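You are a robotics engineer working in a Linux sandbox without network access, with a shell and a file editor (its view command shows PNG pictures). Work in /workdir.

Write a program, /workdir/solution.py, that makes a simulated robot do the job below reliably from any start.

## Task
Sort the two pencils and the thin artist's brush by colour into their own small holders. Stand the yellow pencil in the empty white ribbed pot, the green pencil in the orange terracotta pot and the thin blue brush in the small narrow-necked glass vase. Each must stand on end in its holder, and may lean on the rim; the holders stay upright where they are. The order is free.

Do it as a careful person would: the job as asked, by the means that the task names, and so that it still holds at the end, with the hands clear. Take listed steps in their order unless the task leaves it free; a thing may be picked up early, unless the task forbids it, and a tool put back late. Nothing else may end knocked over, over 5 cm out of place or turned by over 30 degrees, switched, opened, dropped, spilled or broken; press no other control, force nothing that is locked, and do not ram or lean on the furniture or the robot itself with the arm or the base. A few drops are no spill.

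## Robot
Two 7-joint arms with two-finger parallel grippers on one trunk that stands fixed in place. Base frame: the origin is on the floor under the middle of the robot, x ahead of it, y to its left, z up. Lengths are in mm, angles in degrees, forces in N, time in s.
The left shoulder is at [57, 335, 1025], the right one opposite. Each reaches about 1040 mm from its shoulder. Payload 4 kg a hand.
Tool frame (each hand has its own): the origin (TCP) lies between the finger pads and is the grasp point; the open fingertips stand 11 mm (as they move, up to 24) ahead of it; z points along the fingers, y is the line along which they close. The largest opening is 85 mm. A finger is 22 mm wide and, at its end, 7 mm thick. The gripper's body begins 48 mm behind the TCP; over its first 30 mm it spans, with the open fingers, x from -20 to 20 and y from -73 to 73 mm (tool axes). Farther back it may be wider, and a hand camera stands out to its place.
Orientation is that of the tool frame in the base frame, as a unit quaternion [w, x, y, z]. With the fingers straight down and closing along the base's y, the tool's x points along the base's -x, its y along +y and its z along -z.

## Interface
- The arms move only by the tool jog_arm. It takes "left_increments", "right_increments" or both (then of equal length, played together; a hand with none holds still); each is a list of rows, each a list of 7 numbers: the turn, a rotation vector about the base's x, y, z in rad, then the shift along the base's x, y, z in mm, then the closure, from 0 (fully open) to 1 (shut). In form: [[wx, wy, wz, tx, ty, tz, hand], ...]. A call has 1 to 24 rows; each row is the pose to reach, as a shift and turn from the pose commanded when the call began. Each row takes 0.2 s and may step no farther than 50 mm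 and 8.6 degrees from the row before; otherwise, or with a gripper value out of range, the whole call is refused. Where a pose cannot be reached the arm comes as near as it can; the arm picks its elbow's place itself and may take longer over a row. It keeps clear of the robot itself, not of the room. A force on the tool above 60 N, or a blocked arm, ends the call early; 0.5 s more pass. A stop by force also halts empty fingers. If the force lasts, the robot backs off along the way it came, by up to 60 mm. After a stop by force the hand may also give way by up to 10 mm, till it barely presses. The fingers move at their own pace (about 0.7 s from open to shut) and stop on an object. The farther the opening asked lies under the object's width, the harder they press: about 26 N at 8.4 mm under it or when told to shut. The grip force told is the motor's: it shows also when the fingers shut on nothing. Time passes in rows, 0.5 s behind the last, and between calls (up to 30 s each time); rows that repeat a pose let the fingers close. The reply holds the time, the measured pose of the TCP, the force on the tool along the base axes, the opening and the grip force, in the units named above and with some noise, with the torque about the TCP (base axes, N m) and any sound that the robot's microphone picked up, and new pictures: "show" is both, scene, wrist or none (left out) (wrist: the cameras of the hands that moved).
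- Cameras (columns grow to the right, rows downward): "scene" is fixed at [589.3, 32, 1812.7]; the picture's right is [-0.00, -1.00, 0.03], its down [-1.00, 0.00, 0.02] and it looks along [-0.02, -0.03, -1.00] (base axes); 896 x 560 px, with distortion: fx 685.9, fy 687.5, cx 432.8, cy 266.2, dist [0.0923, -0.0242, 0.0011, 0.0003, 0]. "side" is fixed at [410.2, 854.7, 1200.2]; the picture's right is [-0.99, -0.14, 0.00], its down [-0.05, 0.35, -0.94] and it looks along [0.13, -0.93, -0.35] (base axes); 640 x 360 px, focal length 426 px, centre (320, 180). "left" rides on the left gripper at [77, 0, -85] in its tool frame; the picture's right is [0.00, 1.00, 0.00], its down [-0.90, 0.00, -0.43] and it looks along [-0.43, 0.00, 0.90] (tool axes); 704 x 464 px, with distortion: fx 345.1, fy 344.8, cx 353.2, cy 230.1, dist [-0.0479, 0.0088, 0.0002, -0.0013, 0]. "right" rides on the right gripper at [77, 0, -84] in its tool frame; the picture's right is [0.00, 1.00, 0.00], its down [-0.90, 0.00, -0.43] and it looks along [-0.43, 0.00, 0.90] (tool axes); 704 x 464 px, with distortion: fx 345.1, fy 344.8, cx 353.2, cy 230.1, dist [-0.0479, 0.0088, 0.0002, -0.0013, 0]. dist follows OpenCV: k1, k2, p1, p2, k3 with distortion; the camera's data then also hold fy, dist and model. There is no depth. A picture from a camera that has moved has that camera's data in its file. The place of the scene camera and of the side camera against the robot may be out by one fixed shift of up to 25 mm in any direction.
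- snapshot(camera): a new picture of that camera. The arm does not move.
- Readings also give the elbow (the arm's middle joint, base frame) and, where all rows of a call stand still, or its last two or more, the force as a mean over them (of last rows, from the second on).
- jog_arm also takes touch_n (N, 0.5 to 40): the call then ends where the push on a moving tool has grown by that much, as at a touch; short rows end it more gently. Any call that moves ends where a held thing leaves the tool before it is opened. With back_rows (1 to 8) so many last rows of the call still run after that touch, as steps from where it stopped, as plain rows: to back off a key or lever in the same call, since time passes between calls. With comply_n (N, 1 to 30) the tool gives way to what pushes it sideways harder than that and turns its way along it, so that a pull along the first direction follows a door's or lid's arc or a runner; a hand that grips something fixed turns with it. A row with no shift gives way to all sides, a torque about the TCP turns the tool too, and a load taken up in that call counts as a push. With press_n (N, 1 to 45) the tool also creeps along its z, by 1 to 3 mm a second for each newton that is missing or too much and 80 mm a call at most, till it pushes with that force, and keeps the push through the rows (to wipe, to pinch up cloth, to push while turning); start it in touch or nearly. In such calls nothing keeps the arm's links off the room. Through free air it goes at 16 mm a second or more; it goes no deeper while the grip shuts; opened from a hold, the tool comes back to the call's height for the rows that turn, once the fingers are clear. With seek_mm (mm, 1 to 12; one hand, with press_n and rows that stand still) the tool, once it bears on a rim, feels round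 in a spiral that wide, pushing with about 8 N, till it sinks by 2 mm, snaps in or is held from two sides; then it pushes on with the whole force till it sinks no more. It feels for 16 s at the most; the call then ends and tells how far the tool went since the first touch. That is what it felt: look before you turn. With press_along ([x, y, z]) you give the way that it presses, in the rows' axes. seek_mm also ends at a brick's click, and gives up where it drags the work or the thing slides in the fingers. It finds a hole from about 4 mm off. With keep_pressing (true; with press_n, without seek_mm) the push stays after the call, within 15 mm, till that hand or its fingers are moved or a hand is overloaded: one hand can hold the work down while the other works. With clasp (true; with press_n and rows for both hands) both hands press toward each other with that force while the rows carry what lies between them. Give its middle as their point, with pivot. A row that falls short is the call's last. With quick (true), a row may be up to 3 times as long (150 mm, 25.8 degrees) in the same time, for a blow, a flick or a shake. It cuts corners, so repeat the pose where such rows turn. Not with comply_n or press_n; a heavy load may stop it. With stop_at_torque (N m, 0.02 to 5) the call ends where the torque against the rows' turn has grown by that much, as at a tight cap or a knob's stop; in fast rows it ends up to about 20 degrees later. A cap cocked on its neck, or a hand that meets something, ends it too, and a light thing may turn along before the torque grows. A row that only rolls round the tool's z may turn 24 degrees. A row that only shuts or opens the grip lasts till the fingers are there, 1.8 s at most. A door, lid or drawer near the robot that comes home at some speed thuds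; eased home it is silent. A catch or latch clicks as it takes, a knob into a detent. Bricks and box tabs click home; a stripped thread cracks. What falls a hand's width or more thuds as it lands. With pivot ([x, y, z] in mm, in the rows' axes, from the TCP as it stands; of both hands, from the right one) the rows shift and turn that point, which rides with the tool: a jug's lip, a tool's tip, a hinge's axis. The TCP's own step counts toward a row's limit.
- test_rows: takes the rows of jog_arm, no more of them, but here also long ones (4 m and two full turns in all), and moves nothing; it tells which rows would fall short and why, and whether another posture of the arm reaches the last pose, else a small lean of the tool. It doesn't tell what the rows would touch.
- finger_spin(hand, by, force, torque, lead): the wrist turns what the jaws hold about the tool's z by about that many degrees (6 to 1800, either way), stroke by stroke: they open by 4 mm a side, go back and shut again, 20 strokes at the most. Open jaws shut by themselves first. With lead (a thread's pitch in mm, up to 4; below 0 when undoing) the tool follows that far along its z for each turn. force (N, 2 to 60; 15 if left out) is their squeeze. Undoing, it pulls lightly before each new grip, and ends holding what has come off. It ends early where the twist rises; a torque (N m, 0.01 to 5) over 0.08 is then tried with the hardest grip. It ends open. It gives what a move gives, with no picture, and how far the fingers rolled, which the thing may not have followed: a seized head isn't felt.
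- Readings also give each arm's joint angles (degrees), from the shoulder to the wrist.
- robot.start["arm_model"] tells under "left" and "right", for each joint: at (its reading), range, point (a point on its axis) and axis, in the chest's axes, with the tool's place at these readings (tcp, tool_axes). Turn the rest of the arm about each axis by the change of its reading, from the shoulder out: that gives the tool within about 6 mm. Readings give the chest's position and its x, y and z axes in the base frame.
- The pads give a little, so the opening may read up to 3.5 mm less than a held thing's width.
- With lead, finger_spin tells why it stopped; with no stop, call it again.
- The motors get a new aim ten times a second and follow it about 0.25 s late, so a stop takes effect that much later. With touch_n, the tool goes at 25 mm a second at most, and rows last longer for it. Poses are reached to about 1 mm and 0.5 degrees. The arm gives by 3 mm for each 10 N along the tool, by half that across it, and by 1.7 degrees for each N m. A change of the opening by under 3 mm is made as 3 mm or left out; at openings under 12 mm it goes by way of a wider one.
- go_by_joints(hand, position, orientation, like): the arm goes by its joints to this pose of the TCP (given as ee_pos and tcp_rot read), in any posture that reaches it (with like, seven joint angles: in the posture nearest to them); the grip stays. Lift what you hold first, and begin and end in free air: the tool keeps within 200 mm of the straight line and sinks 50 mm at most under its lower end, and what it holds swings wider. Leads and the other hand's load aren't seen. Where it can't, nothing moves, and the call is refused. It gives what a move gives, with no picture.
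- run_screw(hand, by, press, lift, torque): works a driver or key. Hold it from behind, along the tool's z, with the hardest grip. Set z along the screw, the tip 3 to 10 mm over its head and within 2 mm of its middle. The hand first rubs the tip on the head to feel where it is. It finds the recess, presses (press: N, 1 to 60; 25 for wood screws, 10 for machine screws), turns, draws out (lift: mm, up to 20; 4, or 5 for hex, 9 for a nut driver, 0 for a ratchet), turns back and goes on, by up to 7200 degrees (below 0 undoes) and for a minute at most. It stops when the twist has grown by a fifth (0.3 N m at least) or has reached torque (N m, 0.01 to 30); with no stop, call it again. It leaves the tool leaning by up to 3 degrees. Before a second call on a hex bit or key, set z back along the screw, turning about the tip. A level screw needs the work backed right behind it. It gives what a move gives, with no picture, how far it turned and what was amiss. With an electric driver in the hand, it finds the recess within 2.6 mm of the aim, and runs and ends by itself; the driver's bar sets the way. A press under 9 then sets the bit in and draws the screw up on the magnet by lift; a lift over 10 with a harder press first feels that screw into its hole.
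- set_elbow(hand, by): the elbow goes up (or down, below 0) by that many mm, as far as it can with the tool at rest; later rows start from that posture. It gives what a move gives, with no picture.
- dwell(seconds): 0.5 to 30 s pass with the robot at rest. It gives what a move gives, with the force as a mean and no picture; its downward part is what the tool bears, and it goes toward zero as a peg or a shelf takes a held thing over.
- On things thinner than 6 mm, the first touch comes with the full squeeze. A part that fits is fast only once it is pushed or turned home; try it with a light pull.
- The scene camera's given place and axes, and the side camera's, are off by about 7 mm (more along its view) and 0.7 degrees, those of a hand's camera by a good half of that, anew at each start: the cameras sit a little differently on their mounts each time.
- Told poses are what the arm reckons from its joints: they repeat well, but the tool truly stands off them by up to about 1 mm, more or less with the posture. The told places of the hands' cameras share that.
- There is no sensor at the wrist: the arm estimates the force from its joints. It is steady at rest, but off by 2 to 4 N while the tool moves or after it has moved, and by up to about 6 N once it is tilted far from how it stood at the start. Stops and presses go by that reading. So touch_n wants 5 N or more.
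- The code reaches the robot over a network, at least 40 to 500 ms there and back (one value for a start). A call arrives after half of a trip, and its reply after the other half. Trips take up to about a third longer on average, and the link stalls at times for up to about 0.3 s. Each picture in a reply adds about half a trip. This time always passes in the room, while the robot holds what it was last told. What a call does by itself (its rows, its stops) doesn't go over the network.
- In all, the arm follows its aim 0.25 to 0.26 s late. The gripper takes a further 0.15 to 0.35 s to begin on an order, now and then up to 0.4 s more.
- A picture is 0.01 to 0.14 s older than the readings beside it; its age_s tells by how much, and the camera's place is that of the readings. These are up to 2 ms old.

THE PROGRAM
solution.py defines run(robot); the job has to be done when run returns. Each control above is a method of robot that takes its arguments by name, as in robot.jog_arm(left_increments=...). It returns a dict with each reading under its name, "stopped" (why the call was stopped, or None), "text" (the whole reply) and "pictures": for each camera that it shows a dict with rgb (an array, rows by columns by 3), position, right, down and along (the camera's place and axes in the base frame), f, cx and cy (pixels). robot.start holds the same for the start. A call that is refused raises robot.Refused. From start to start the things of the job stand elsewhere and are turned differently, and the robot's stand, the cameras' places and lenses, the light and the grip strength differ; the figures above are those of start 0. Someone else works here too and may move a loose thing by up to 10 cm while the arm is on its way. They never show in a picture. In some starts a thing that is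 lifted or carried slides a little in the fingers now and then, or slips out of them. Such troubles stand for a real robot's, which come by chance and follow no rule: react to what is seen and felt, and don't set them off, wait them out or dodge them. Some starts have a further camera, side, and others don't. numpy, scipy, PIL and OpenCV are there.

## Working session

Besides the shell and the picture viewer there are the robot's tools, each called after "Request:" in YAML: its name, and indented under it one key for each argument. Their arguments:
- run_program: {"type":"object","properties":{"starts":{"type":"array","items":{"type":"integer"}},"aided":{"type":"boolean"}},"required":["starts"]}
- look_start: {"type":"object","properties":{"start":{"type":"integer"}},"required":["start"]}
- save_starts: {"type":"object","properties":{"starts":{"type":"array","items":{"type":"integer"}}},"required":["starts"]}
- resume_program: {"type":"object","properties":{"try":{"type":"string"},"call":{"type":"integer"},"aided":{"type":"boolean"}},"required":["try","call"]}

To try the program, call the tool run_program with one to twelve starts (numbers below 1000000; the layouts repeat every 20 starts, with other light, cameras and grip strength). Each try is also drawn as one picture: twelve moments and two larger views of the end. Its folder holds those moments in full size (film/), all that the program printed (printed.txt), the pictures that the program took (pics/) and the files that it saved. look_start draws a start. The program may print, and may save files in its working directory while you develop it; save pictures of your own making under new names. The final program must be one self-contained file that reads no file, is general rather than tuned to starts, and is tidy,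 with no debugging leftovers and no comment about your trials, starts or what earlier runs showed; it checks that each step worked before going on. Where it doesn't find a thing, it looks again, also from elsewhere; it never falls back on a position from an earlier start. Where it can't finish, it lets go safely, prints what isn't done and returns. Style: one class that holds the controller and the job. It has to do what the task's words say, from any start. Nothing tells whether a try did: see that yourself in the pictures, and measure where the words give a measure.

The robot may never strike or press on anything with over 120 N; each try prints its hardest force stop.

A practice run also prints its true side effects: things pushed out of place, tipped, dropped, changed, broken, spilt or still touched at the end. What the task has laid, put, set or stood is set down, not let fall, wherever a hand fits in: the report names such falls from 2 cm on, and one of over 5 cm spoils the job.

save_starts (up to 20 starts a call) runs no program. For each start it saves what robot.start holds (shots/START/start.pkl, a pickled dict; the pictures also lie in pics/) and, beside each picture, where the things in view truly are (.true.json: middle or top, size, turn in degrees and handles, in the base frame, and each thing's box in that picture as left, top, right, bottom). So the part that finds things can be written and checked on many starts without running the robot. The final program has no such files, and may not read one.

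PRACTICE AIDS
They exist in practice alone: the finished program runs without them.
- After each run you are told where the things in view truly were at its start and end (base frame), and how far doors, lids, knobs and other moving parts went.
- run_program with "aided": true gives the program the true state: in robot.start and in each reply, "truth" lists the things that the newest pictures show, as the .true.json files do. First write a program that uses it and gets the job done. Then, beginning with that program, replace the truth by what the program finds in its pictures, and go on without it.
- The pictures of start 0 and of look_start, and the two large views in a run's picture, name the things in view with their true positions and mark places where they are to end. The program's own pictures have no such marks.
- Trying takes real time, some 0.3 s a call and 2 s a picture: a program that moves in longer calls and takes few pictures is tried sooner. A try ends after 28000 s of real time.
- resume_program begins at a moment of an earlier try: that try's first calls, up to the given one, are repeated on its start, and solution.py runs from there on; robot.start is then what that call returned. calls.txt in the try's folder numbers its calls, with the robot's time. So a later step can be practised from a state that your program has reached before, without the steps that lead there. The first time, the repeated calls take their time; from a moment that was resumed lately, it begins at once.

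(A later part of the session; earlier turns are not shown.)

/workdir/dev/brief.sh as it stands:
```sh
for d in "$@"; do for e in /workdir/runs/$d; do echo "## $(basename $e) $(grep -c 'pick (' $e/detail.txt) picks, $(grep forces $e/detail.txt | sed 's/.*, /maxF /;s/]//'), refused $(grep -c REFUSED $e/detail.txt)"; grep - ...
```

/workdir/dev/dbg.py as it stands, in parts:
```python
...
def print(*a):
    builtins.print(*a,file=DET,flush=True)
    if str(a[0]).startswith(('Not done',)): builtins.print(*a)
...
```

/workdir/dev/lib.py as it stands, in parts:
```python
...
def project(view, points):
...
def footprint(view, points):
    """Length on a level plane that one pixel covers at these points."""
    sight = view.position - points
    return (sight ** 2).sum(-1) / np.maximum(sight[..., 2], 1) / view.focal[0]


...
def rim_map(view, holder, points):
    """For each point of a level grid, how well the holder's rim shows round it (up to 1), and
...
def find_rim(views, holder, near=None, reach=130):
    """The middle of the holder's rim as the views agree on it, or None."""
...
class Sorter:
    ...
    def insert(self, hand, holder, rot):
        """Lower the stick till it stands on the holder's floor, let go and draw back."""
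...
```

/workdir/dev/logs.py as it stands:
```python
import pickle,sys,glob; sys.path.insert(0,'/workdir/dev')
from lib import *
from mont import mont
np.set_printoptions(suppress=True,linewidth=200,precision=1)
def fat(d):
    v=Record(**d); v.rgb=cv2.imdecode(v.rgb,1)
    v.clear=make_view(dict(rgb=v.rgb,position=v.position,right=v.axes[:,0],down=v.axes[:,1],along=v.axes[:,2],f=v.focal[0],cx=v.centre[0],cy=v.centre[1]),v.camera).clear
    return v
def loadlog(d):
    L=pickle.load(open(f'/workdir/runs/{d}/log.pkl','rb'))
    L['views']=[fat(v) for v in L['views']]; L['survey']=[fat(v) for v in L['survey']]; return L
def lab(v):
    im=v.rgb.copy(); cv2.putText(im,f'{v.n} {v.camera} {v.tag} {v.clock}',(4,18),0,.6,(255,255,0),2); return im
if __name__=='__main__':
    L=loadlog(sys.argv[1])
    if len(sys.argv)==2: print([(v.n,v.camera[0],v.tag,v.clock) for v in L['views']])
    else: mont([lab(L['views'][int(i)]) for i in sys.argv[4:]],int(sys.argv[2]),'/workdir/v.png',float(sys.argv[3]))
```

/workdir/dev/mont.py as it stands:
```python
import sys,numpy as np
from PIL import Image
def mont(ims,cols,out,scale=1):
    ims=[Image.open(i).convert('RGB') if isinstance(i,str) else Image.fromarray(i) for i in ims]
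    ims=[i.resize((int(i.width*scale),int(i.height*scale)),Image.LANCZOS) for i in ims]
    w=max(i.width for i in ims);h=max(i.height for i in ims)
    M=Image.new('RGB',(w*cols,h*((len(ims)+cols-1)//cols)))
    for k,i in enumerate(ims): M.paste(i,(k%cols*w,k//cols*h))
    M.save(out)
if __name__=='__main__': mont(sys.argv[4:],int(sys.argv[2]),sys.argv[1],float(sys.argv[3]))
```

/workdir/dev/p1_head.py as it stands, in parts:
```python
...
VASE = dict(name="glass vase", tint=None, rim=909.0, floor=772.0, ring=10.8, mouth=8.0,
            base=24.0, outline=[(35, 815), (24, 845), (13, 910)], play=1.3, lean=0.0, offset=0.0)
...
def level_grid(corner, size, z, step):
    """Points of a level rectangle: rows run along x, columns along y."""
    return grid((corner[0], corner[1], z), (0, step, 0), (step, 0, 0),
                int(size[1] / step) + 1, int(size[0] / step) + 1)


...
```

```bash
cd /workdir && cat > dev/st9.py <<'E'
import sys; sys.path.insert(0,'/workdir/dev')
from logs import *
V=loadlog('030_start203')['views']; ims=[]
for i in (66,67,69):
    v=V[i]; known=V[65].rims['glass vase']; r=find_rim([v],VASE,known,reach=12); print(i,known,r)
    pts=level_grid(known[:2]-6,(12,12),909,.5); s,sh=rim_map(v,VASE,pts); print(s.max(),sh.mean(),footprint(v,known))
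    c=project(v,known).astype(int); im=cv2.copyMakeBorder(v.rgb,100,100,100,100,0)[c[1]:c[1]+200,c[0]:c[0]+200]; ims.append(cv2.resize(im,None,fx=2.5,fy=2.5))
cv2.imwrite('/workdir/w.png',np.hstack(ims)[...,::-1])
E
python3 dev/st9.py; grep -h "Lining up again" runs/02[6-8]*/detail.txt runs/030*/detail.txt | sort | uniq -c
```

```text
66 [ 622.1 -343.   909. ] None
0.19946313 1.0 1.2605888004599506
67 [ 622.1 -343.   909. ] None
0.0 0.0 6.94595744667205
69 [ 622.1 -343.   909. ] namespace(centre=array([ 623.4, -343.9,  909. ]), count=1)
0.4103492 1.0 1.1472165880483667
      9 Lining up again: the blue brush could not be lined up with the glass vase.
      1 Lining up again: the glass vase is not where it was seen.
      1 Lining up again: the green pencil could not be lined up with the terracotta pot.
```

View /workdir/w.png

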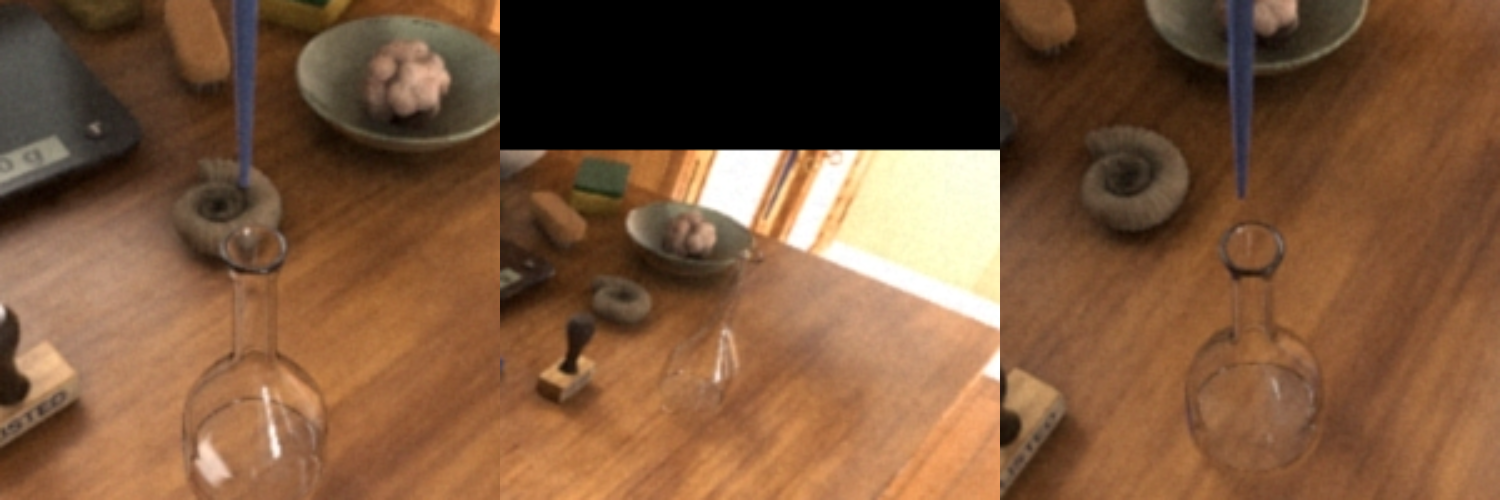

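Request:
run_program:
  starts: [208,203,302,310,312,313,314,315,316,317,318,319]

```text
start 208: the program ran to its end; ended at 404 s after 181 calls; force stops 0; side effects: none; picture: runs/031_start208/film.png
truly, at the start (base frame, mm): pencil middle [467.0, 185.0, 764.0], turned 42.0 degrees; ribbed pot middle [719.0, 35.0, 807.0], turned 87.0 degrees; pencil middle [458.0, -3.0, 764.0], turned -108.0 degrees; spare pot top [680.0, -100.0, 767.0], turned -90.0 degrees; art brush middle [570.0, -184.0, 765.0], turned 98.0 degrees; bud vase top [519.0, -469.0, 772.0], turned -50.0 degrees; small moss ball middle [645.0, 285.0, 850.0], turned -90.0 degrees; moss crumb middle [614.0, 203.0, 763.0], turned -22.0 degrees; moss crumb middle [632.0, 153.0, 764.0], turned -59.0 degrees; moss crumb middle [640.0, 215.0, 764.0], turned 2.0 degrees; grey pot middle [645.0, 285.0, 791.0], turned -90.0 degrees; moss crumb middle [670.0, 194.0, 764.0], turned -75.0 degrees; moss crumb middle [692.0, 229.0, 764.0], turned 8.0 degrees; terracotta pot middle [680.0, -100.0, 809.0], turned -90.0 degrees; bud vase middle [519.0, -469.0, 835.0], turned -50.0 degrees
truly, at the end (base frame, mm): pencil middle [757.0, 61.0, 851.0], turned 22.0 degrees; ribbed pot middle [719.0, 35.0, 807.0], turned 87.0 degrees; pencil middle [719.0, -127.0, 851.0], turned -33.0 degrees; spare pot top [680.0, -100.0, 767.0], turned -90.0 degrees; art brush middle [519.0, -469.0, 885.0], turned -68.0 degrees; bud vase top [519.0, -469.0, 772.0], turned -50.0 degrees; hand vacuum power button middle [666.0, 483.0, 912.0], slid to -0.0 (shut 0.0, open 2.0); bud vase middle [519.0, -469.0, 835.0], turned -50.0 degrees; hand vacuum middle [660.0, 563.0, 836.0], turned -86.0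 degrees; small moss ball middle [645.0, 285.0, 850.0], turned -90.0 degrees
truly, parts that move: hand vacuum power button slides from 0 (shut) to 2 (open) mm: -0 at the start, -0 to -0 on the way, -0 at the end; ink pad lid turns from 0 (shut) to 172 (open) degrees: 172 at the start, 172 to 172 on the way, 172 at the end; specimen scale tare button slides from 0 (shut) to 2 (open) mm: -0 at the start, -0 to -0 on the way, -0 at the end

start 203: the program ran to its end; ended at 405 s after 155 calls; force stops 0; side effects: none; picture: runs/031_start203/film.png
truly, at the start (base frame, mm): pencil middle [557.0, 294.0, 764.0], turned 110.0 degrees; ribbed pot middle [822.0, 175.0, 807.0], turned -12.0 degrees; pencil middle [543.0, 60.0, 764.0], turned -132.0 degrees; spare pot top [786.0, 18.0, 767.0], turned -80.0 degrees; art brush middle [656.0, 32.0, 765.0], turned 75.0 degrees; bud vase top [623.0, -344.0, 772.0], turned 117.0 degrees; bud vase middle [623.0, -344.0, 835.0], turned 117.0 degrees
truly, at the end (base frame, mm): pencil middle [867.0, 165.0, 851.0], turned -19.0 degrees; ribbed pot middle [822.0, 175.0, 807.0], turned -12.0 degrees; pencil middle [831.0, 36.0, 852.0], turned 18.0 degrees; spare pot top [786.0, 18.0, 767.0], turned -79.0 degrees; art brush middle [622.0, -344.0, 884.0], turned 79.0 degrees; bud vase top [623.0, -344.0, 772.0], turned 117.0 degrees
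truly, parts that move: hand vacuum power button slides from 0 (shut) to 2 (open) mm: -0 at the start, -0 to -0 on the way, -0 at the end; ink pad lid turns from 0 (shut) to 172 (open) degrees: 172 at the start, 172 to 172 on the way, 172 at the end; specimen scale tare button slides from 0 (shut) to 2 (open) mm: -0 at the start, -0 to -0 on the way, -0 at the end

start 302: the program did not end by itself; ended at 68 s after 41 calls; force stops 0; side effects: none; picture: runs/031_start302/film.png
truly, at the start (base frame, mm): pencil middle [641.0, 99.0, 764.0], turned -119.0 degrees; ribbed pot middle [846.0, 71.0, 807.0], turned -91.0 degrees; pencil middle [486.0, -14.0, 764.0], turned 112.0 degrees; spare pot top [680.0, -94.0, 767.0], turned -57.0 degrees; art brush middle [538.0, -224.0, 765.0], turned 95.0 degrees; bud vase top [635.0, -254.0, 772.0], turned 108.0 degrees; bud vase middle [635.0, -254.0, 835.0], turned 108.0 degrees; small moss ball middle [745.0, 285.0, 850.0], turned -90.0 degrees; moss crumb middle [714.0, 203.0, 763.0], turned -22.0 degrees; moss crumb middle [732.0, 153.0, 764.0], turned -59.0 degrees; terracotta pot middle [680.0, -94.0, 809.0], turned -57.0 degrees; moss crumb middle [740.0, 215.0, 764.0], turned 2.0 degrees; grey pot middle [745.0, 285.0, 791.0], turned -90.0 degrees
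truly, at the end (base frame, mm): pencil middle [641.0, 99.0, 764.0], turned -119.0 degrees; ribbed pot middle [846.0, 71.0, 807.0], turned -91.0 degrees; pencil middle [486.0, -14.0, 764.0], turned 112.0 degrees; spare pot top [680.0, -94.0, 767.0], turned -57.0 degrees; art brush middle [538.0, -224.0, 765.0], turned 95.0 degrees; bud vase top [635.0, -254.0, 772.0], turned 108.0 degrees; hand vacuum power button middle [766.0, 483.0, 912.0], slid to -0.0 (shut 0.0, open 2.0)
truly, parts that move: hand vacuum power button slides from 0 (shut) to 2 (open) mm: -0 at the start, -0 to -0 on the way, -0 at the end; right table drawer slides from 0 (shut) to 290 (open) mm: 0 at the start, 0 to 0 on the way, 0 at the end

start 310: the program ran to its end; ended at 363 s after 178 calls; force stops 0; side effects: none; picture: runs/031_start310/film.png
truly, at the start (base frame, mm): pencil middle [470.0, 322.0, 764.0], turned 175.0 degrees; ribbed pot middle [961.0, 36.0, 807.0], turned -3.0 degrees; pencil middle [451.0, 129.0, 764.0], turned -27.0 degrees; spare pot top [730.0, 0.0, 767.0], turned -90.0 degrees; art brush middle [549.0, 13.0, 765.0], turned 24.0 degrees; bud vase top [459.0, -246.0, 772.0], turned 35.0 degrees; bud vase middle [459.0, -246.0, 835.0], turned 35.0 degrees; small moss ball middle [695.0, 385.0, 850.0], turned -90.0 degrees
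truly, at the end (base frame, mm): pencil middle [934.0, -1.0, 852.0], turned -128.0 degrees; ribbed pot middle [961.0, 36.0, 807.0], turned -3.0 degrees; pencil middle [777.0, -11.0, 851.0], turned -5.0 degrees; spare pot top [730.0, 0.0, 767.0], turned -90.0 degrees; art brush middle [458.0, -245.0, 884.0], turned 74.0 degrees; bud vase top [459.0, -246.0, 772.0], turned 35.0 degrees; hand vacuum power button middle [716.0, 583.0, 912.0], slid to -0.0 (shut 0.0, open 2.0); small moss ball middle [695.0, 385.0, 850.0], turned -90.0 degrees
truly, parts that move: hand vacuum power button slides from 0 (shut) to 2 (open) mm: -0 at the start, -0 to -0 on the way, -0 at the end; specimen scale tare button slides from 0 (shut) to 2 (open) mm: -0 at the start, -0 to -0 on the way, -0 at the end; left table drawer slides from 0 (shut) to 290 (open) mm: 0 at the start, 0 to 0 on the way, 0 at the end; ink pad lid turns from 0 (shut) to 172 (open) degrees: 172 at the start, 172 to 172 on the way, 172 at the end; fossils drawer slides from 0 (shut) to 150 (open) mm: 0 at the start, 0 to 0 on the way, 0 at the end; labels drawer slides from 0 (shut) to 150 (open) mm: 0 at the start, 0 to 0 on the way, 0 at the end; shells drawer slides from 0 (shut) to 150 (open) mm: 0 at the start, 0 to 0 on the way, 0 at the end; keys drawer slides from 0 (shut) to 150 (open) mm: 0 at the start, 0 to 0 on the way, 0 at the end

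start 312: the program ran to its end; ended at 322 s after 139 calls; force stops 0; side effects: none; picture: runs/031_start312/film.png
truly, at the start (base frame, mm): pencil middle [624.0, 207.0, 764.0], turned 86.0 degrees; ribbed pot middle [761.0, 127.0, 807.0], turned 0.0 degrees; pencil middle [504.0, 122.0, 764.0], turned 1.0 degrees; spare pot top [735.0, -25.0, 767.0], turned 7.0 degrees; art brush middle [531.0, 43.0, 765.0], turned 10.0 degrees; bud vase top [532.0, -308.0, 772.0], turned 115.0 degrees; bud vase middle [532.0, -308.0, 835.0], turned 115.0 degrees; rubber stamp middle [675.0, -270.0, 799.0], turned -90.0 degrees
truly, at the end (base frame, mm): pencil middle [804.0, 143.0, 852.0], turned 16.0 degrees; ribbed pot middle [761.0, 127.0, 807.0], turned 0.0 degrees; pencil middle [779.0, -44.0, 852.0], turned -23.0 degrees; spare pot top [735.0, -25.0, 767.0], turned 7.0 degrees; art brush middle [531.0, -307.0, 885.0], turned -55.0 degrees; bud vase top [532.0, -308.0, 772.0], turned 115.0 degrees; hand vacuum power button middle [716.0, 583.0, 912.0], slid to -0.0 (shut 0.0, open 2.0); bud vase middle [532.0, -308.0, 835.0], turned 115.0 degrees; small moss ball middle [695.0, 385.0, 850.0], turned -90.0 degrees
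truly, parts that move: hand vacuum power button slides from 0 (shut) to 2 (open) mm: -0 at the start, -0 to -0 on the way, -0 at the end; specimen scale tare button slides from 0 (shut) to 2 (open) mm: -0 at the start, -0 to -0 on the way, -0 at the end; ink pad lid turns from 0 (shut) to 172 (open) degrees: 172 at the start, 172 to 172 on the way, 172 at the end; Ferns book cover turns from 0 (shut) to 178 (open) degrees: -0 at the start, -0 to -0 on the way, -0 at the end; fossils drawer slides from 0 (shut) to 150 (open) mm: 0 at the start, 0 to 0 on the way, 0 at the end

start 313: the program ran to its end; ended at 294 s after 132 calls; force stops 0; side effects: none; picture: runs/031_start313/film.png
truly, at the start (base frame, mm): pencil middle [539.0, 146.0, 764.0], turned -109.0 degrees; ribbed pot middle [819.0, 111.0, 807.0], turned -172.0 degrees; pencil middle [469.0, -33.0, 764.0], turned -177.0 degrees; spare pot top [665.0, 70.0, 767.0], turned -84.0 degrees; art brush middle [563.0, -106.0, 765.0], turned 167.0 degrees; bud vase top [580.0, -342.0, 772.0], turned -175.0 degrees; terracotta pot middle [665.0, 70.0, 809.0], turned -84.0 degrees; bud vase middle [580.0, -342.0, 835.0], turned -175.0 degrees; small moss ball middle [695.0, 335.0, 850.0], turned -90.0 degrees; moss crumb middle [664.0, 253.0, 763.0], turned -22.0 degrees; moss crumb middle [682.0, 203.0, 764.0], turned -59.0 degrees; rubber stamp middle [675.0, -320.0, 799.0], turned -90.0 degrees; moss crumb middle [690.0, 265.0, 764.0], turned 2.0 degrees
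truly, at the end (base frame, mm): pencil middle [860.0, 93.0, 851.0], turned -17.0 degrees; ribbed pot middle [819.0, 111.0, 807.0], turned -172.0 degrees; pencil middle [708.0, 50.0, 851.0], turned -18.0 degrees; spare pot top [665.0, 70.0, 767.0], turned -84.0 degrees; art brush middle [579.0, -342.0, 885.0], turned -57.0 degrees; bud vase top [580.0, -342.0, 772.0], turned -176.0 degrees; hand vacuum power button middle [716.0, 533.0, 912.0], slid to -0.0 (shut 0.0, open 2.0); bud vase middle [580.0, -342.0, 835.0], turned -176.0 degrees
truly, parts that move: hand vacuum power button slides from 0 (shut) to 2 (open) mm: -0 at the start, -0 to -0 on the way, -0 at the end; specimen scale tare button slides from 0 (shut) to 2 (open) mm: -0 at the start, -0 to -0 on the way, -0 at the end; ink pad lid turns from 0 (shut) to 172 (open) degrees: 172 at the start, 172 to 172 on the way, 172 at the end

start 314: the program ran to its end; ended at 371 s after 163 calls; force stops 0; side effects: none; picture: runs/031_start314/film.png
truly, at the start (base frame, mm): pencil middle [563.0, 99.0, 764.0], turned 115.0 degrees; ribbed pot middle [790.0, 61.0, 807.0], turned -17.0 degrees; pencil middle [463.0, -5.0, 764.0], turned 62.0 degrees; spare pot top [948.0, -33.0, 767.0], turned -88.0 degrees; art brush middle [608.0, -130.0, 765.0], turned 83.0 degrees; bud vase top [503.0, -208.0, 772.0], turned 68.0 degrees; bud vase middle [503.0, -208.0, 835.0], turned 68.0 degrees
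truly, at the end (base frame, mm): pencil middle [834.0, 50.0, 851.0], turned -8.0 degrees; ribbed pot middle [790.0, 61.0, 807.0], turned -17.0 degrees; pencil middle [966.0, -49.0, 832.0], turned -29.0 degrees; spare pot top [948.0, -33.0, 767.0], turned -87.0 degrees; art brush middle [503.0, -210.0, 885.0], turned 121.0 degrees; bud vase top [503.0, -208.0, 772.0], turned 68.0 degrees; hand vacuum power button middle [766.0, 483.0, 912.0], slid to -0.0 (shut 0.0, open 2.0)
truly, parts that move: hand vacuum power button slides from 0 (shut) to 2 (open) mm: -0 at the start, -0 to -0 on the way, -0 at the end; ink pad lid turns from 0 (shut) to 172 (open) degrees: 172 at the start, 172 to 172 on the way, 172 at the end; fossils drawer slides from 0 (shut) to 150 (open) mm: 0 at the start, 0 to 0 on the way, 0 at the end; labels drawer slides from 0 (shut) to 150 (open) mm: 0 at the start, 0 to 0 on the way, 0 at the end; shells drawer slides from 0 (shut) to 150 (open) mm: 0 at the start, 0 to 0 on the way, 0 at the end; desk lamp switch slides from 0 (shut) to 2 (open) mm: -0 at the start, -0 to -0 on the way, -0 at the end; specimen scale tare button slides from 0 (shut) to 2 (open) mm: -0 at the start, -0 to -0 on the way, -0 at the end

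start 315: the program did not end by itself; ended at 81 s after 41 calls; force stops 0; side effects: none; picture: runs/031_start315/film.png
truly, at the start (base frame, mm): pencil middle [513.0, 162.0, 764.0], turned 12.0 degrees; ribbed pot middle [845.0, 75.0, 807.0], turned 17.0 degrees; pencil middle [493.0, 20.0, 764.0], turned 152.0 degrees; spare pot top [789.0, -75.0, 767.0], turned 93.0 degrees; art brush middle [655.0, -128.0, 765.0], turned -121.0 degrees; bud vase top [656.0, -394.0, 772.0], turned 79.0 degrees; small moss ball middle [745.0, 285.0, 850.0], turned -90.0 degrees; bud vase middle [656.0, -394.0, 835.0], turned 79.0 degrees; moss crumb middle [714.0, 203.0, 763.0], turned -22.0 degrees; moss crumb middle [732.0, 153.0, 764.0], turned -59.0 degrees
truly, at the end (base frame, mm): pencil middle [513.0, 162.0, 764.0], turned 12.0 degrees; ribbed pot middle [845.0, 75.0, 807.0], turned 17.0 degrees; pencil middle [493.0, 20.0, 764.0], turned 152.0 degrees; spare pot top [789.0, -75.0, 767.0], turned 93.0 degrees; art brush middle [655.0, -128.0, 765.0], turned -121.0 degrees; bud vase top [656.0, -394.0, 772.0], turned 79.0 degrees; hand vacuum power button middle [766.0, 483.0, 912.0], slid to -0.0 (shut 0.0, open 2.0)
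truly, parts that move: hand vacuum power button slides from 0 (shut) to 2 (open) mm: -0 at the start, -0 to -0 on the way, -0 at the end

start 316: the program ran to its end; ended at 299 s after 138 calls; force stops 0; side effects: none; picture: runs/031_start316/film.png
truly, at the start (base frame, mm): pencil middle [486.0, 195.0, 764.0], turned 148.0 degrees; ribbed pot middle [818.0, 242.0, 807.0], turned -79.0 degrees; pencil middle [530.0, 100.0, 764.0], turned 0.0 degrees; spare pot top [792.0, 77.0, 767.0], turned -117.0 degrees; art brush middle [450.0, -11.0, 765.0], turned 134.0 degrees; bud vase top [515.0, -207.0, 772.0], turned 123.0 degrees; bud vase middle [515.0, -207.0, 835.0], turned 123.0 degrees; rubber stamp middle [675.0, -270.0, 799.0], turned -90.0 degrees; small moss ball middle [695.0, 385.0, 850.0], turned -90.0 degrees; moss crumb middle [664.0, 303.0, 763.0], turned -22.0 degrees; moss crumb middle [682.0, 253.0, 764.0], turned -59.0 degrees
truly, at the end (base frame, mm): pencil middle [862.0, 232.0, 852.0], turned -12.0 degrees; ribbed pot middle [818.0, 242.0, 807.0], turned -79.0 degrees; pencil middle [832.0, 103.0, 852.0], turned 34.0 degrees; spare pot top [792.0, 77.0, 767.0], turned -117.0 degrees; art brush middle [516.0, -208.0, 885.0], turned 81.0 degrees; bud vase top [515.0, -207.0, 772.0], turned 123.0 degrees; hand vacuum power button middle [716.0, 583.0, 912.0], slid to -0.0 (shut 0.0, open 2.0); small moss ball middle [695.0, 385.0, 850.0], turned -90.0 degrees
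truly, parts that move: hand vacuum power button slides from 0 (shut) to 2 (open) mm: -0 at the start, -0 to -0 on the way, -0 at the end; specimen scale tare button slides from 0 (shut) to 2 (open) mm: -0 at the start, -0 to -0 on the way, -0 at the end; ink pad lid turns from 0 (shut) to 172 (open) degrees: 172 at the start, 172 to 172 on the way, 172 at the end; fossils drawer slides from 0 (shut) to 150 (open) mm: 0 at the start, 0 to 0 on the way, 0 at the end

start 317: the program ran to its end; ended at 613 s after 248 calls; force stops 0; side effects: none; picture: runs/031_start317/film.png
truly, at the start (base frame, mm): pencil middle [393.0, 116.0, 764.0], turned -5.0 degrees; ribbed pot middle [709.0, 50.0, 807.0], turned 90.0 degrees; pencil middle [450.0, -3.0, 764.0], turned 155.0 degrees; spare pot top [847.0, -38.0, 767.0], turned -94.0 degrees; art brush middle [492.0, -216.0, 765.0], turned -95.0 degrees; bud vase top [428.0, -145.0, 772.0], turned -84.0 degrees; bud vase middle [428.0, -145.0, 835.0], turned -84.0 degrees; rubber stamp middle [625.0, -370.0, 799.0], turned -90.0 degrees; small moss ball middle [645.0, 285.0, 850.0], turned -90.0 degrees; moss crumb middle [614.0, 203.0, 763.0], turned -22.0 degrees; moss crumb middle [632.0, 153.0, 764.0], turned -59.0 degrees; ink pad middle [715.0, -295.0, 766.0], turned -81.0 degrees; moss crumb middle [640.0, 215.0, 764.0], turned 2.0 degrees; grey pot middle [645.0, 285.0, 791.0], turned -90.0 degrees; moss crumb middle [670.0, 194.0, 764.0], turned -75.0 degrees; moss crumb middle [692.0, 229.0, 764.0], turned 8.0 degrees
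truly, at the end (base frame, mm): pencil middle [749.0, 28.0, 851.0], turned -22.0 degrees; ribbed pot middle [709.0, 50.0, 807.0], turned 90.0 degrees; pencil middle [450.0, -3.0, 764.0], turned 155.0 degrees; spare pot top [847.0, -38.0, 767.0], turned -94.0 degrees; art brush middle [428.0, -147.0, 885.0], turned 110.0 degrees; bud vase top [428.0, -145.0, 772.0], turned -84.0 degrees; hand vacuum power button middle [666.0, 483.0, 912.0], slid to -0.0 (shut 0.0, open 2.0); hand vacuum middle [660.0, 563.0, 836.0], turned -86.0 degrees; small moss ball middle [645.0, 285.0, 850.0], turned -90.0 degrees
truly, parts that move: hand vacuum power button slides from 0 (shut) to 2 (open) mm: -0 at the start, -0 to -0 on the way, -0 at the end; ink pad lid turns from 0 (shut) to 172 (open) degrees: 172 at the start, 172 to 172 on the way, 172 at the end; specimen scale tare button slides from 0 (shut) to 2 (open) mm: -0 at the start, -0 to -0 on the way, -0 at the end; fossils drawer slides from 0 (shut) to 150 (open) mm: 0 at the start, 0 to 0 on the way, 0 at the end; shells drawer slides from 0 (shut) to 150 (open) mm: 0 at the start, 0 to 0 on the way, 0 at the end; Ferns book cover turns from 0 (shut) to 178 (open) degrees: -0 at the start, -0 to -0 on the way, -0 at the end; labels drawer slides from 0 (shut) to 150 (open) mm: 0 at the start, 0 to 0 on the way, 0 at the end; keys drawer slides from 0 (shut) to 150 (open) mm: 0 at the start, 0 to 0 on the way, 0 at the end
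Not done: the green pencil does not stand in the terracotta pot.

start 318: the program ran to its end; ended at 346 s after 137 calls; force stops 0; side effects: none; picture: runs/031_start318/film.png
truly, at the start (base frame, mm): pencil middle [543.0, 173.0, 764.0], turned -70.0 degrees; ribbed pot middle [1015.0, 29.0, 807.0], turned 79.0 degrees; pencil middle [464.0, 96.0, 764.0], turned -104.0 degrees; spare pot top [685.0, -194.0, 767.0], turned 83.0 degrees; art brush middle [580.0, -80.0, 765.0], turned 0.0 degrees; bud vase top [548.0, -210.0, 772.0], turned -157.0 degrees; bud vase middle [548.0, -210.0, 835.0], turned -157.0 degrees; terracotta pot middle [685.0, -194.0, 809.0], turned 83.0 degrees
truly, at the end (base frame, mm): pencil middle [995.0, -12.0, 851.0], turned -113.0 degrees; ribbed pot middle [1015.0, 29.0, 807.0], turned 80.0 degrees; pencil middle [732.0, -185.0, 852.0], turned 14.0 degrees; spare pot top [685.0, -194.0, 767.0], turned 83.0 degrees; art brush middle [548.0, -210.0, 885.0], turned 52.0 degrees; bud vase top [548.0, -210.0, 772.0], turned -157.0 degrees; hand vacuum power button middle [766.0, 533.0, 912.0], slid to -0.0 (shut 0.0, open 2.0)
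truly, parts that move: hand vacuum power button slides from 0 (shut) to 2 (open) mm: -0 at the start, -0 to -0 on the way, -0 at the end; fossils drawer slides from 0 (shut) to 150 (open) mm: 0 at the start, 0 to 0 on the way, 0 at the end; labels drawer slides from 0 (shut) to 150 (open) mm: 0 at the start, 0 to 0 on the way, 0 at the end; ink pad lid turns from 0 (shut) to 172 (open) degrees: 172 at the start, 172 to 172 on the way, 172 at the end; shells drawer slides from 0 (shut) to 150 (open) mm: 0 at the start, 0 to 0 on the way, 0 at the end; desk lamp switch slides from 0 (shut) to 2 (open) mm: -0 at the start, -0 to -0 on the way, -0 at the end; keys drawer slides from 0 (shut) to 150 (open) mm: 0 at the start, 0 to 0 on the way, 0 at the end; specimen scale tare button slides from 0 (shut) to 2 (open) mm: -0 at the start, -0 to -0 on the way, -0 at the end

start 319: the program ran to its end; ended at 309 s after 137 calls; force stops 0; side effects: none; picture: runs/031_start319/film.png
truly, at the start (base frame, mm): pencil middle [565.0, 210.0, 764.0], turned 66.0 degrees; ribbed pot middle [966.0, -36.0, 807.0], turned 174.0 degrees; pencil middle [438.0, 7.0, 764.0], turned 134.0 degrees; spare pot top [658.0, -2.0, 767.0], turned 71.0 degrees; art brush middle [530.0, -130.0, 765.0], turned 0.0 degrees; bud vase top [499.0, -218.0, 772.0], turned 106.0 degrees; bud vase middle [499.0, -218.0, 835.0], turned 106.0 degrees; small moss ball middle [695.0, 285.0, 850.0], turned -90.0 degrees; terracotta pot middle [658.0, -2.0, 809.0], turned 71.0 degrees; moss crumb middle [664.0, 203.0, 763.0], turned -22.0 degrees; moss crumb middle [682.0, 153.0, 764.0], turned -59.0 degrees; grey pot middle [695.0, 285.0, 791.0], turned -90.0 degrees; moss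 crumb middle [690.0, 215.0, 764.0], turned 2.0 degrees
truly, at the end (base frame, mm): pencil middle [947.0, -78.0, 851.0], turned 66.0 degrees; ribbed pot middle [966.0, -36.0, 807.0], turned 174.0 degrees; pencil middle [697.0, 24.0, 852.0], turned 41.0 degrees; spare pot top [658.0, -2.0, 767.0], turned 71.0 degrees; art brush middle [499.0, -217.0, 885.0], turned -63.0 degrees; bud vase top [499.0, -218.0, 772.0], turned 106.0 degrees; hand vacuum power button middle [716.0, 483.0, 912.0], slid to -0.0 (shut 0.0, open 2.0)
truly, parts that move: hand vacuum power button slides from 0 (shut) to 2 (open) mm: -0 at the start, -0 to -0 on the way, -0 at the end; left table drawer slides from 0 (shut) to 290 (open) mm: 0 at the start, 0 to 0 on the way, 0 at the end; specimen scale tare button slides from 0 (shut) to 2 (open) mm: -0 at the start, -0 to -0 on the way, -0 at the end; ink pad lid turns from 0 (shut) to 172 (open) degrees: 172 at the start, 172 to 172 on the way, 172 at the end; fossils drawer slides from 0 (shut) to 150 (open) mm: 0 at the start, 0 to 0 on the way, 0 at the end; labels drawer slides from 0 (shut) to 150 (open) mm: 0 at the start, 0 to 0 on the way, 0 at the end; shells drawer slides from 0 (shut) to 150 (open) mm: 0 at the start, 0 to 0 on the way, 0 at the end; desk lamp switch slides from 0 (shut) to 2 (open) mm: -0 at the start, -0 to -0 on the way, -0 at the end
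```

```bash
cd /workdir && for s in 302 315; do echo "== $s"; ls runs/031_start$s; tail -30 runs/031_start$s/printed.txt; cat runs/031_start$s/detail.txt; done; echo == 317; cut -c1-200 runs/031_start317/detail.txt; sh dev/brief.sh '031*'
```

```text
== 302
calls.txt
detail.txt
film
film.png
pics
printed.txt
solution.py
== 315
calls.txt
detail.txt
film
film.png
pics
printed.txt
solution.py
== 317
survey 76.3 cpu 46 {'white ribbed pot': array([707.4,  49.1, 852. ]), 'terracotta pot': array([845.6, -39.4, 857. ]), 'glass vase': array([ 427.4, -145.2,  909. ])}
 76.3 confirm ('yellow', False)
 76.3 confirm ('green', False)
 129.3 close_views (array([845.6, -39.4, 857. ]), [20, 21])
 129.3 confirm ('green', False)
 129.3 confirm ('blue', False)
 129.3 locate_stick ('yellow', '[391.4 115.6 763.8] -4.6 up 0')
 129.3 plan_pick [('l', 0, 20, 0.6), ('r', 0, 20, 1.0), ('l', 0, 10, 1.1), ('r', 0, 10, 1.4)]
 142.2 pick raised the yellow pencil is not where it was seen
Trying again: the yellow pencil is not where it was seen.
 159.0 confirm ('yellow', False)
 159.0 confirm ('green', False)
 181.2 close_views (array([845.6, -39.4, 857. ]), [27, 28])
 181.2 confirm ('green', False)
 181.2 confirm ('blue', False)
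 181.2 locate_stick ('yellow', '[397.2  62.9 763.8] -9.1 up 0')
 181.2 plan_pick [('l', 0, 20, 0.7), ('r', 0, 20, 1.0), ('l', 0, 10, 1.2), ('r', 0, 10, 1.3)]
 198.0 lower (-0.2, [-2.0, 0.3, 0.2])
 204.8 pick ('left', 24.2, 'w=7.8 tip [-125.3   69.6] ang 70.0 mid [452.6  62.1 863.7]')
 213.7 carry ('w=7.8 tip [-125.3   69.6] ang 70.0 mid [747.8  29.7 967.6]', [0.81, -0.36, -0.46])
 217.4 check_rim [708.   47.3 852. ]
 217.4 measure_hold (True, 'w=7.8 tip [-126.6   69.6] ang 71.3 mid [749.2  29.1 966.6]', [], 31)
 219.2 check_rim [707.8  47.2 852. ]
 219.2 measure_hold (True, 'w=7.8 tip [-127.    70.2] ang 71.0 mid [748.1  29.7 953.2]', [], 32)
 223.1 lower (0.0, [0.4, 0.0, -3.6])
 223.1 check_rim [708.2  47.4 852. ]
 230.1 lower (-3.9, [0.7, 0.1, -2.4])
 250.4 confirm ('yellow', (array([749.1,  28.8, 852.3]), 4))
 250.4 confirm ('green', False)
 272.3 close_views (array([845.6, -39.4, 857. ]), [37, 38])
 272.3 confirm ('green', False)
 272.3 confirm ('blue', False)
 290.3 close_views (array([540., 230., 820.]), [39, 40])
 308.8 close_views (array([ 540., -230.,  820.]), [41, 42])
 325.8 close_views (array([780., 130., 820.]), [43, 44])
 346.3 close_views (array([ 780., -180.,  820.]), [45, 46])
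 372.9 close_views (array([960.,   0., 820.]), [47, 48])
 372.9 locate_stick ('green', None)
Trying again: the green pencil or the terracotta pot is nowhere to be seen.
 372.9 confirm ('yellow', (array([749.1,  28.8, 852.3]), 4))
 372.9 confirm ('green', False)
 395.6 close_views (array([845.6, -39.4, 857. ]), [52, 53])
 395.6 confirm ('green', False)
 395.6 confirm ('blue', False)
 395.6 locate_stick ('blue', '[ 491.2 -214.7  764.6] -94.5 up -0')
 395.6 plan_pick [('r', 0, 20, 4.1), ('r', 0, 30, 4.3), ('r', 0, 10, 4.4), ('r', 0, 0, 6.2)]
 415.3 lower (-0.1, [4.1, 1.8, 0.7])
 421.4 pick ('right', 23.6, 'w=8.1 tip [-147.2   76.7] ang 70.0 mid [ 490.4 -212.4  864.9]')
 435.5 carry ('w=8.1 tip [-147.2   76.7] ang 70.0 mid [ 423.3 -142.9 1054.9]', [-0.29, 0.89, -0.34])
 439.4 check_rim [ 428.  -145.2  909. ]
 439.4 measure_hold (True, 'w=8.1 tip [-143.2   78.6] ang 69.0 mid [ 423.1 -141.9 1057.8]', [], 56)
 441.3 check_rim [ 427.9 -145.4  909. ]
 441.3 measure_hold (True, 'w=8.1 tip [-143.3   78.2] ang 69.0 mid [ 427.9 -146.  1036.5]', [], 57)
 445.1 lower (0.0, [8.4, 5.1, 0.1])
 445.1 check_rim [ 428.  -145.4  909. ]
 453.6 lower (-0.6, [8.7, 4.7, -0.1])
 467.9 confirm ('yellow', (array([749.1,  28.8, 852.3]), 4))
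 467.9 confirm ('green', False)
 489.8 close_views (array([845.6, -39.4, 857. ]), [62, 63])
 489.8 confirm ('green', False)
 489.8 confirm ('blue', (array([ 427.9, -144.1,  883.4]), 6))
 508.1 close_views (array([540., 230., 820.]), [64, 65])
 526.2 close_views (array([ 540., -230.,  820.]), [66, 67])
 543.6 close_views (array([780., 130., 820.]), [68, 69])
 563.9 close_views (array([ 780., -180.,  820.]), [70, 71])
 590.5 close_views (array([960.,   0., 820.]), [72, 73])
 590.5 locate_stick ('green', None)
Trying again: the green pencil or the terracotta pot is nowhere to be seen.
 590.5 confirm ('yellow', (array([749.1,  28.8, 852.1]), 5))
 590.5 confirm ('green', False)
 613.2 close_views (array([845.6, -39.4, 857. ]), [77, 78])
 613.2 confirm ('green', False)
 613.2 confirm ('blue', (array([ 427.9, -144.1,  883.4]), 6))
Not done: the green pencil does not stand in the terracotta pot.
forces [9.2, 9.3, 9.5, 9.6, 9.6]
## 031_start203 3 picks, maxF 5.7, refused 0
      1 Trying again: the yellow pencil has slipped out of the fingers.
## 031_start208 3 picks, maxF 4.3, refused 0
## 031_start302 0 picks, , refused 0
## 031_start310 3 picks, maxF 5.1, refused 6
      1 Trying again: the yellow pencil has slipped out of the fingers.
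      1 Trying again: the yellow pencil is not where it was seen.
## 031_start312 3 picks, maxF 4.2, refused 0
## 031_start313 3 picks, maxF 7.1, refused 0
## 031_start314 3 picks, maxF 4.9, refused 0
      1 Trying again: the yellow pencil is not where it was seen.
## 031_start315 0 picks, , refused 0
## 031_start316 3 picks, maxF 6.1, refused 0
## 031_start317 2 picks, maxF 9.6, refused 0
      1 Not done: the green pencil does not stand in the terracotta pot.
      2 Trying again: the green pencil or the terracotta pot is nowhere to be seen.
      1 Trying again: the yellow pencil is not where it was seen.
## 031_start318 3 picks, maxF 4.9, refused 0
## 031_start319 3 picks, maxF 5.6, refused 0
```

```bash
cd /workdir && free -m; cat /sys/fs/cgroup/memory.max /sys/fs/cgroup/memory.peak /sys/fs/cgroup/memory.events 2>/dev/null; dmesg 2>/dev/null | tail -20; ps aux --sort=-rss | head -8; ls -la --time-style=full-iso runs/031_start302 runs/031_start315 runs/031_start203 runs/031_start316; tail -3 runs/031_start302/calls.txt; nproc; ulimit -a | head -20
```

```text
               total        used        free      shared  buff/cache   available
Mem:            3984         350        3418          13         445        3634
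Swap:              0           0           0
USER       PID %CPU %MEM    VSZ   RSS TTY      STAT START   TIME COMMAND
root         1  0.5  0.3  65460 13700 ?        S<Ll Jan01   2:18 /process_api --firecracker-init --addr 0.0.0.0:2024 --max-ws-buffer-size 32768 --block-local-connections --log-vsock-port 5002 --control-vsock-port 5001 --listen-vsock-port 2024 --tcp-readiness-only --auth-required
agent    12943  0.0  0.1   7112  4228 ?        R    05:20   0:00 ps aux --sort=-rss
agent      449  0.0  0.0   6064  3572 ?        Ss   Jan01   0:00 bash /dev/fd/3
agent    12936  0.0  0.0   6064  3308 ?        S    05:20   0:00 bash /dev/fd/3
agent    12944  0.0  0.0   7696  3240 ?        S    05:20   0:00 head -8
agent    12937  0.0  0.0   5804  2884 ?        S    05:20   0:00 bash /dev/fd/3
runs/031_start203:
total 28536
drwxr-xr-x   4 agent agent     4096 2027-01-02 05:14:09.526841753 +0000 .
drwxr-xr-x 114 agent agent     4096 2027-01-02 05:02:32.754816287 +0000 ..
-rw-r--r--   1 agent agent     3240 1970-01-01 00:00:00.000000000 +0000 calls.txt
-rw-r--r--   1 agent agent  2779584 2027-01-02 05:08:17.858828900 +0000 clutter.npz
-rw-r--r--   1 agent agent     3594 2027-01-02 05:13:54.942841220 +0000 detail.txt
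drwxr-xr-x   2 agent agent     4096 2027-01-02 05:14:09.474841751 +0000 film
-rw-r--r--   1 agent agent  1752733 1970-01-01 00:00:00.000000000 +0000 film.png
-rw-r--r--   1 agent agent 24577532 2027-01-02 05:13:55.498841241 +0000 log.pkl
drwxr-xr-x   2 agent agent     4096 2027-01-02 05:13:54.440835977 +0000 pics
-rw-r--r--   1 agent agent        0 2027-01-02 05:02:32.668329114 +0000 printed.txt
-rw-r--r--   1 agent agent    80147 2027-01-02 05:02:32.172850044 +0000 solution.py

runs/031_start302:
total 1704
drwxr-xr-x   4 agent agent    4096 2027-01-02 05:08:00.294828258 +0000 .
drwxr-xr-x 114 agent agent    4096 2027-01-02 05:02:32.754816287 +0000 ..
-rw-r--r--   1 agent agent     818 1970-01-01 00:00:00.000000000 +0000 calls.txt
-rw-r--r--   1 agent agent       0 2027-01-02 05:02:10.862815487 +0000 detail.txt
drwxr-xr-x   2 agent agent    4096 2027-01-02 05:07:59.906828244 +0000 film
-rw-r--r--   1 agent agent 1640840 1970-01-01 00:00:00.000000000 +0000 film.png
drwxr-xr-x   2 agent agent    4096 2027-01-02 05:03:27.485713787 +0000 pics
-rw-r--r--   1 agent agent       0 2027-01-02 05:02:10.418137271 +0000 printed.txt
-rw-r--r--   1 agent agent   80147 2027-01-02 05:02:09.998533956 +0000 solution.py

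runs/031_start315:
total 1932
drwxr-xr-x   4 agent agent    4096 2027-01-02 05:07:35.854827365 +0000 .
drwxr-xr-x 114 agent agent    4096 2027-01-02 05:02:32.754816287 +0000 ..
-rw-r--r--   1 agent agent     818 1970-01-01 00:00:00.000000000 +0000 calls.txt
-rw-r--r--   1 agent agent       0 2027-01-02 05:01:48.658814675 +0000 detail.txt
drwxr-xr-x   2 agent agent    4096 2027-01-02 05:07:35.374827347 +0000 film
-rw-r--r--   1 agent agent 1874137 1970-01-01 00:00:00.000000000 +0000 film.png
drwxr-xr-x   2 agent agent    4096 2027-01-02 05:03:15.339713401 +0000 pics
-rw-r--r--   1 agent agent       0 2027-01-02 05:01:48.290182069 +0000 printed.txt
-rw-r--r--   1 agent agent   80147 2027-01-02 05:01:47.926091881 +0000 solution.py

runs/031_start316:
total 26232
drwxr-xr-x   4 agent agent     4096 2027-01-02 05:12:37.710838397 +0000 .
drwxr-xr-x 114 agent agent     4096 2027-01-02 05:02:32.754816287 +0000 ..
-rw-r--r--   1 agent agent     2879 1970-01-01 00:00:00.000000000 +0000 calls.txt
-rw-r--r--   1 agent agent  2784365 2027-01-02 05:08:01.882828316 +0000 clutter.npz
-rw-r--r--   1 agent agent     3053 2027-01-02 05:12:24.974837932 +0000 detail.txt
drwxr-xr-x   2 agent agent     4096 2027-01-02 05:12:37.682838396 +0000 film
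-rw-r--r--   1 agent agent  1945479 1970-01-01 00:00:00.000000000 +0000 film.png
-rw-r--r--   1 agent agent 22021340 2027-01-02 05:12:25.510837952 +0000 log.pkl
drwxr-xr-x   2 agent agent     4096 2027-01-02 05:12:24.436184102 +0000 pics
-rw-r--r--   1 agent agent        0 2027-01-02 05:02:10.855421494 +0000 printed.txt
-rw-r--r--   1 agent agent    80147 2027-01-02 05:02:10.523685134 +0000 solution.py
39 68.0 s go_by_joints
40 68.1 s snapshot
41 68.2 s snapshot
2
real-time non-blocking time  (microseconds, -R) unlimited
core file size              (blocks, -c) 0
data seg size               (kbytes, -d) unlimited
scheduling priority                 (-e) 0
file size                   (blocks, -f) unlimited
pending signals                     (-i) 15873
max locked memory           (kbytes, -l) 8192
max memory size             (kbytes, -m) unlimited
open files                          (-n) 20000
pipe size                (512 bytes, -p) 8
POSIX message queues         (bytes, -q) 819200
real-time priority                  (-r) 0
stack size                  (kbytes, -s) 8192
cpu time                   (seconds, -t) unlimited
max user processes                  (-u) 15873
virtual memory              (kbytes, -v) unlimited
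file locks                          (-x) unlimited
```

```bash
cd /workdir && python3 dev/logs.py 031_start317 2 1.0 17 18 19 40 41 42; sed -n 90,260p dev/p2_cam.py
```

```text
    n = score[r - 1:r + 2, c - 1:c + 2].astype(float)
    slope = np.array([n[2, 1] - n[0, 1], n[1, 2] - n[1, 0]]) / 2
    mixed = (n[2, 2] + n[0, 0] - n[0, 2] - n[2, 0]) / 4
    bend = np.array([[n[2, 1] + n[0, 1] - 2 * n[1, 1], mixed],
                     [mixed, n[1, 2] + n[1, 0] - 2 * n[1, 1]]])
    if np.linalg.eigvalsh(bend)[1] >= -sharpness:
        return None
    return np.array([r, c]) - np.clip(np.linalg.solve(bend, slope), -1, 1)


def calibrate(views):
    """Mounting errors of the cameras that make all views agree on the table's grain, and the
    typical disagreement that is left."""
    step = 1.25
    points = level_grid((300, -700), (850, 1400), TABLE, step)
    spread = np.array([3, 3, 3, 0.4, 0.4, 0.4] * 2 + [15, 15, 15, 0.8, 0.8, 0.8])
    errors, pairs = np.zeros(18), []

    def apply(errors):
        for view in views:
            mount(view, errors.reshape(3, 6)[CAMERAS.index(view.camera)])

    def hit(view, rays):
        rays = rays @ view.axes.T
        return view.position[:2] + rays[:, :2] * (TABLE - view.position[2]) / rays[:, 2:]

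    def gaps(errors):
        apply(errors)
        return [hit(a, rays_a) - hit(b, rays_b) for a, rays_a, b, rays_b in pairs]

    for reach, spacing, scales in ((40, 48, (20, 8, 3, 1.5)), (5, 30, (1.5, 1.0))):
        apply(errors)
        maps, pairs = [grain_map(view, points) for view in views], []
        for i, a in enumerate(views):
            for j, b in enumerate(views[:i]):
                cells, offsets = match_grain(maps[i], maps[j], reach, spacing)
                if len(cells) >= 6:
                    here = points[cells[:, 0], cells[:, 1]]
                    there = here + np.pad(offsets * step, ((0, 0), (0, 1)))
                    pairs.append((a, (here - a.position) @ a.axes, b, (there - b.position) @ b.axes))
        if len(pairs) < 6:
            return errors.reshape(3, 6), np.inf
        for scale in scales:
            weights = [1 / (1 + (g ** 2).sum(1, keepdims=True) / scale ** 2) for g in gaps(errors)]
            weights = [w * min(1, np.sqrt(8 / (w ** 2).sum())) for w in weights]
            errors = least_squares(
                lambda e: np.concatenate([(g * w).ravel() for g, w in zip(gaps(e), weights)]
                                         + [e / spread]), errors, method="lm").x
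    return errors.reshape(3, 6), np.median(np.linalg.norm(np.vstack(gaps(errors)), axis=1))


def stereo_points(a, b):
    """Points of the room from two pictures taken by one camera that was shifted across its view."""
    base, focal, widest = np.linalg.norm(b.position - a.position), a.focal[0], 96
    across = unit(b.position - a.position)
    down = unit(np.cross(a.axes[:, 2], across))
    columns, rows = (np.abs([across, down] @ a.axes[:, :2]) @ a.clear.shape[::-1]).astype(int)
    rays = grid(np.cross(across, down) - (across * (columns / 2 + widest) + down * rows / 2) / focal,
                across / focal, down / focal, columns + 2 * widest, rows)
    images, seen = zip(*(sample(v, v.position + 500 * rays,
                                cv2.GaussianBlur(np.uint8(np.sqrt(v.rgb * 255.0)), (0, 0), 0.7))
                         for v in (a, b)))
    seen = [ndimage.minimum_filter(s, 9) for s in seen]
    matcher = cv2.StereoSGBM_create(0, widest, 7, P1=600, P2=2400, disp12MaxDiff=1,
                                    uniquenessRatio=12, speckleWindowSize=120, speckleRange=1,
                                    mode=cv2.STEREO_SGBM_MODE_HH)
    shift = matcher.compute(*images) / 16.0
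    mirrored = matcher.compute(*(np.ascontiguousarray(i[:, ::-1]) for i in images[::-1]))[:, ::-1] / 16.0
    r, c = np.indices(shift.shape)
    c = np.clip(np.round(c - shift).astype(int), 0, c.max())
    good = (shift > 8) & seen[0] & seen[1][r, c] & (np.abs(mirrored[r, c] - shift) < 1)
    shift, rays = shift[good], rays[good]
    excess = shift - focal * base * rays[:, 2] / (TABLE - a.position[2])
    if (np.abs(excess) < 2).sum() > 2000:
        bias = np.median(excess[np.abs(excess) < 2])
        shift -= np.median(excess[np.abs(excess - bias) < 0.6])
    return a.position + rays * (focal * base / shift)[:, None]
```

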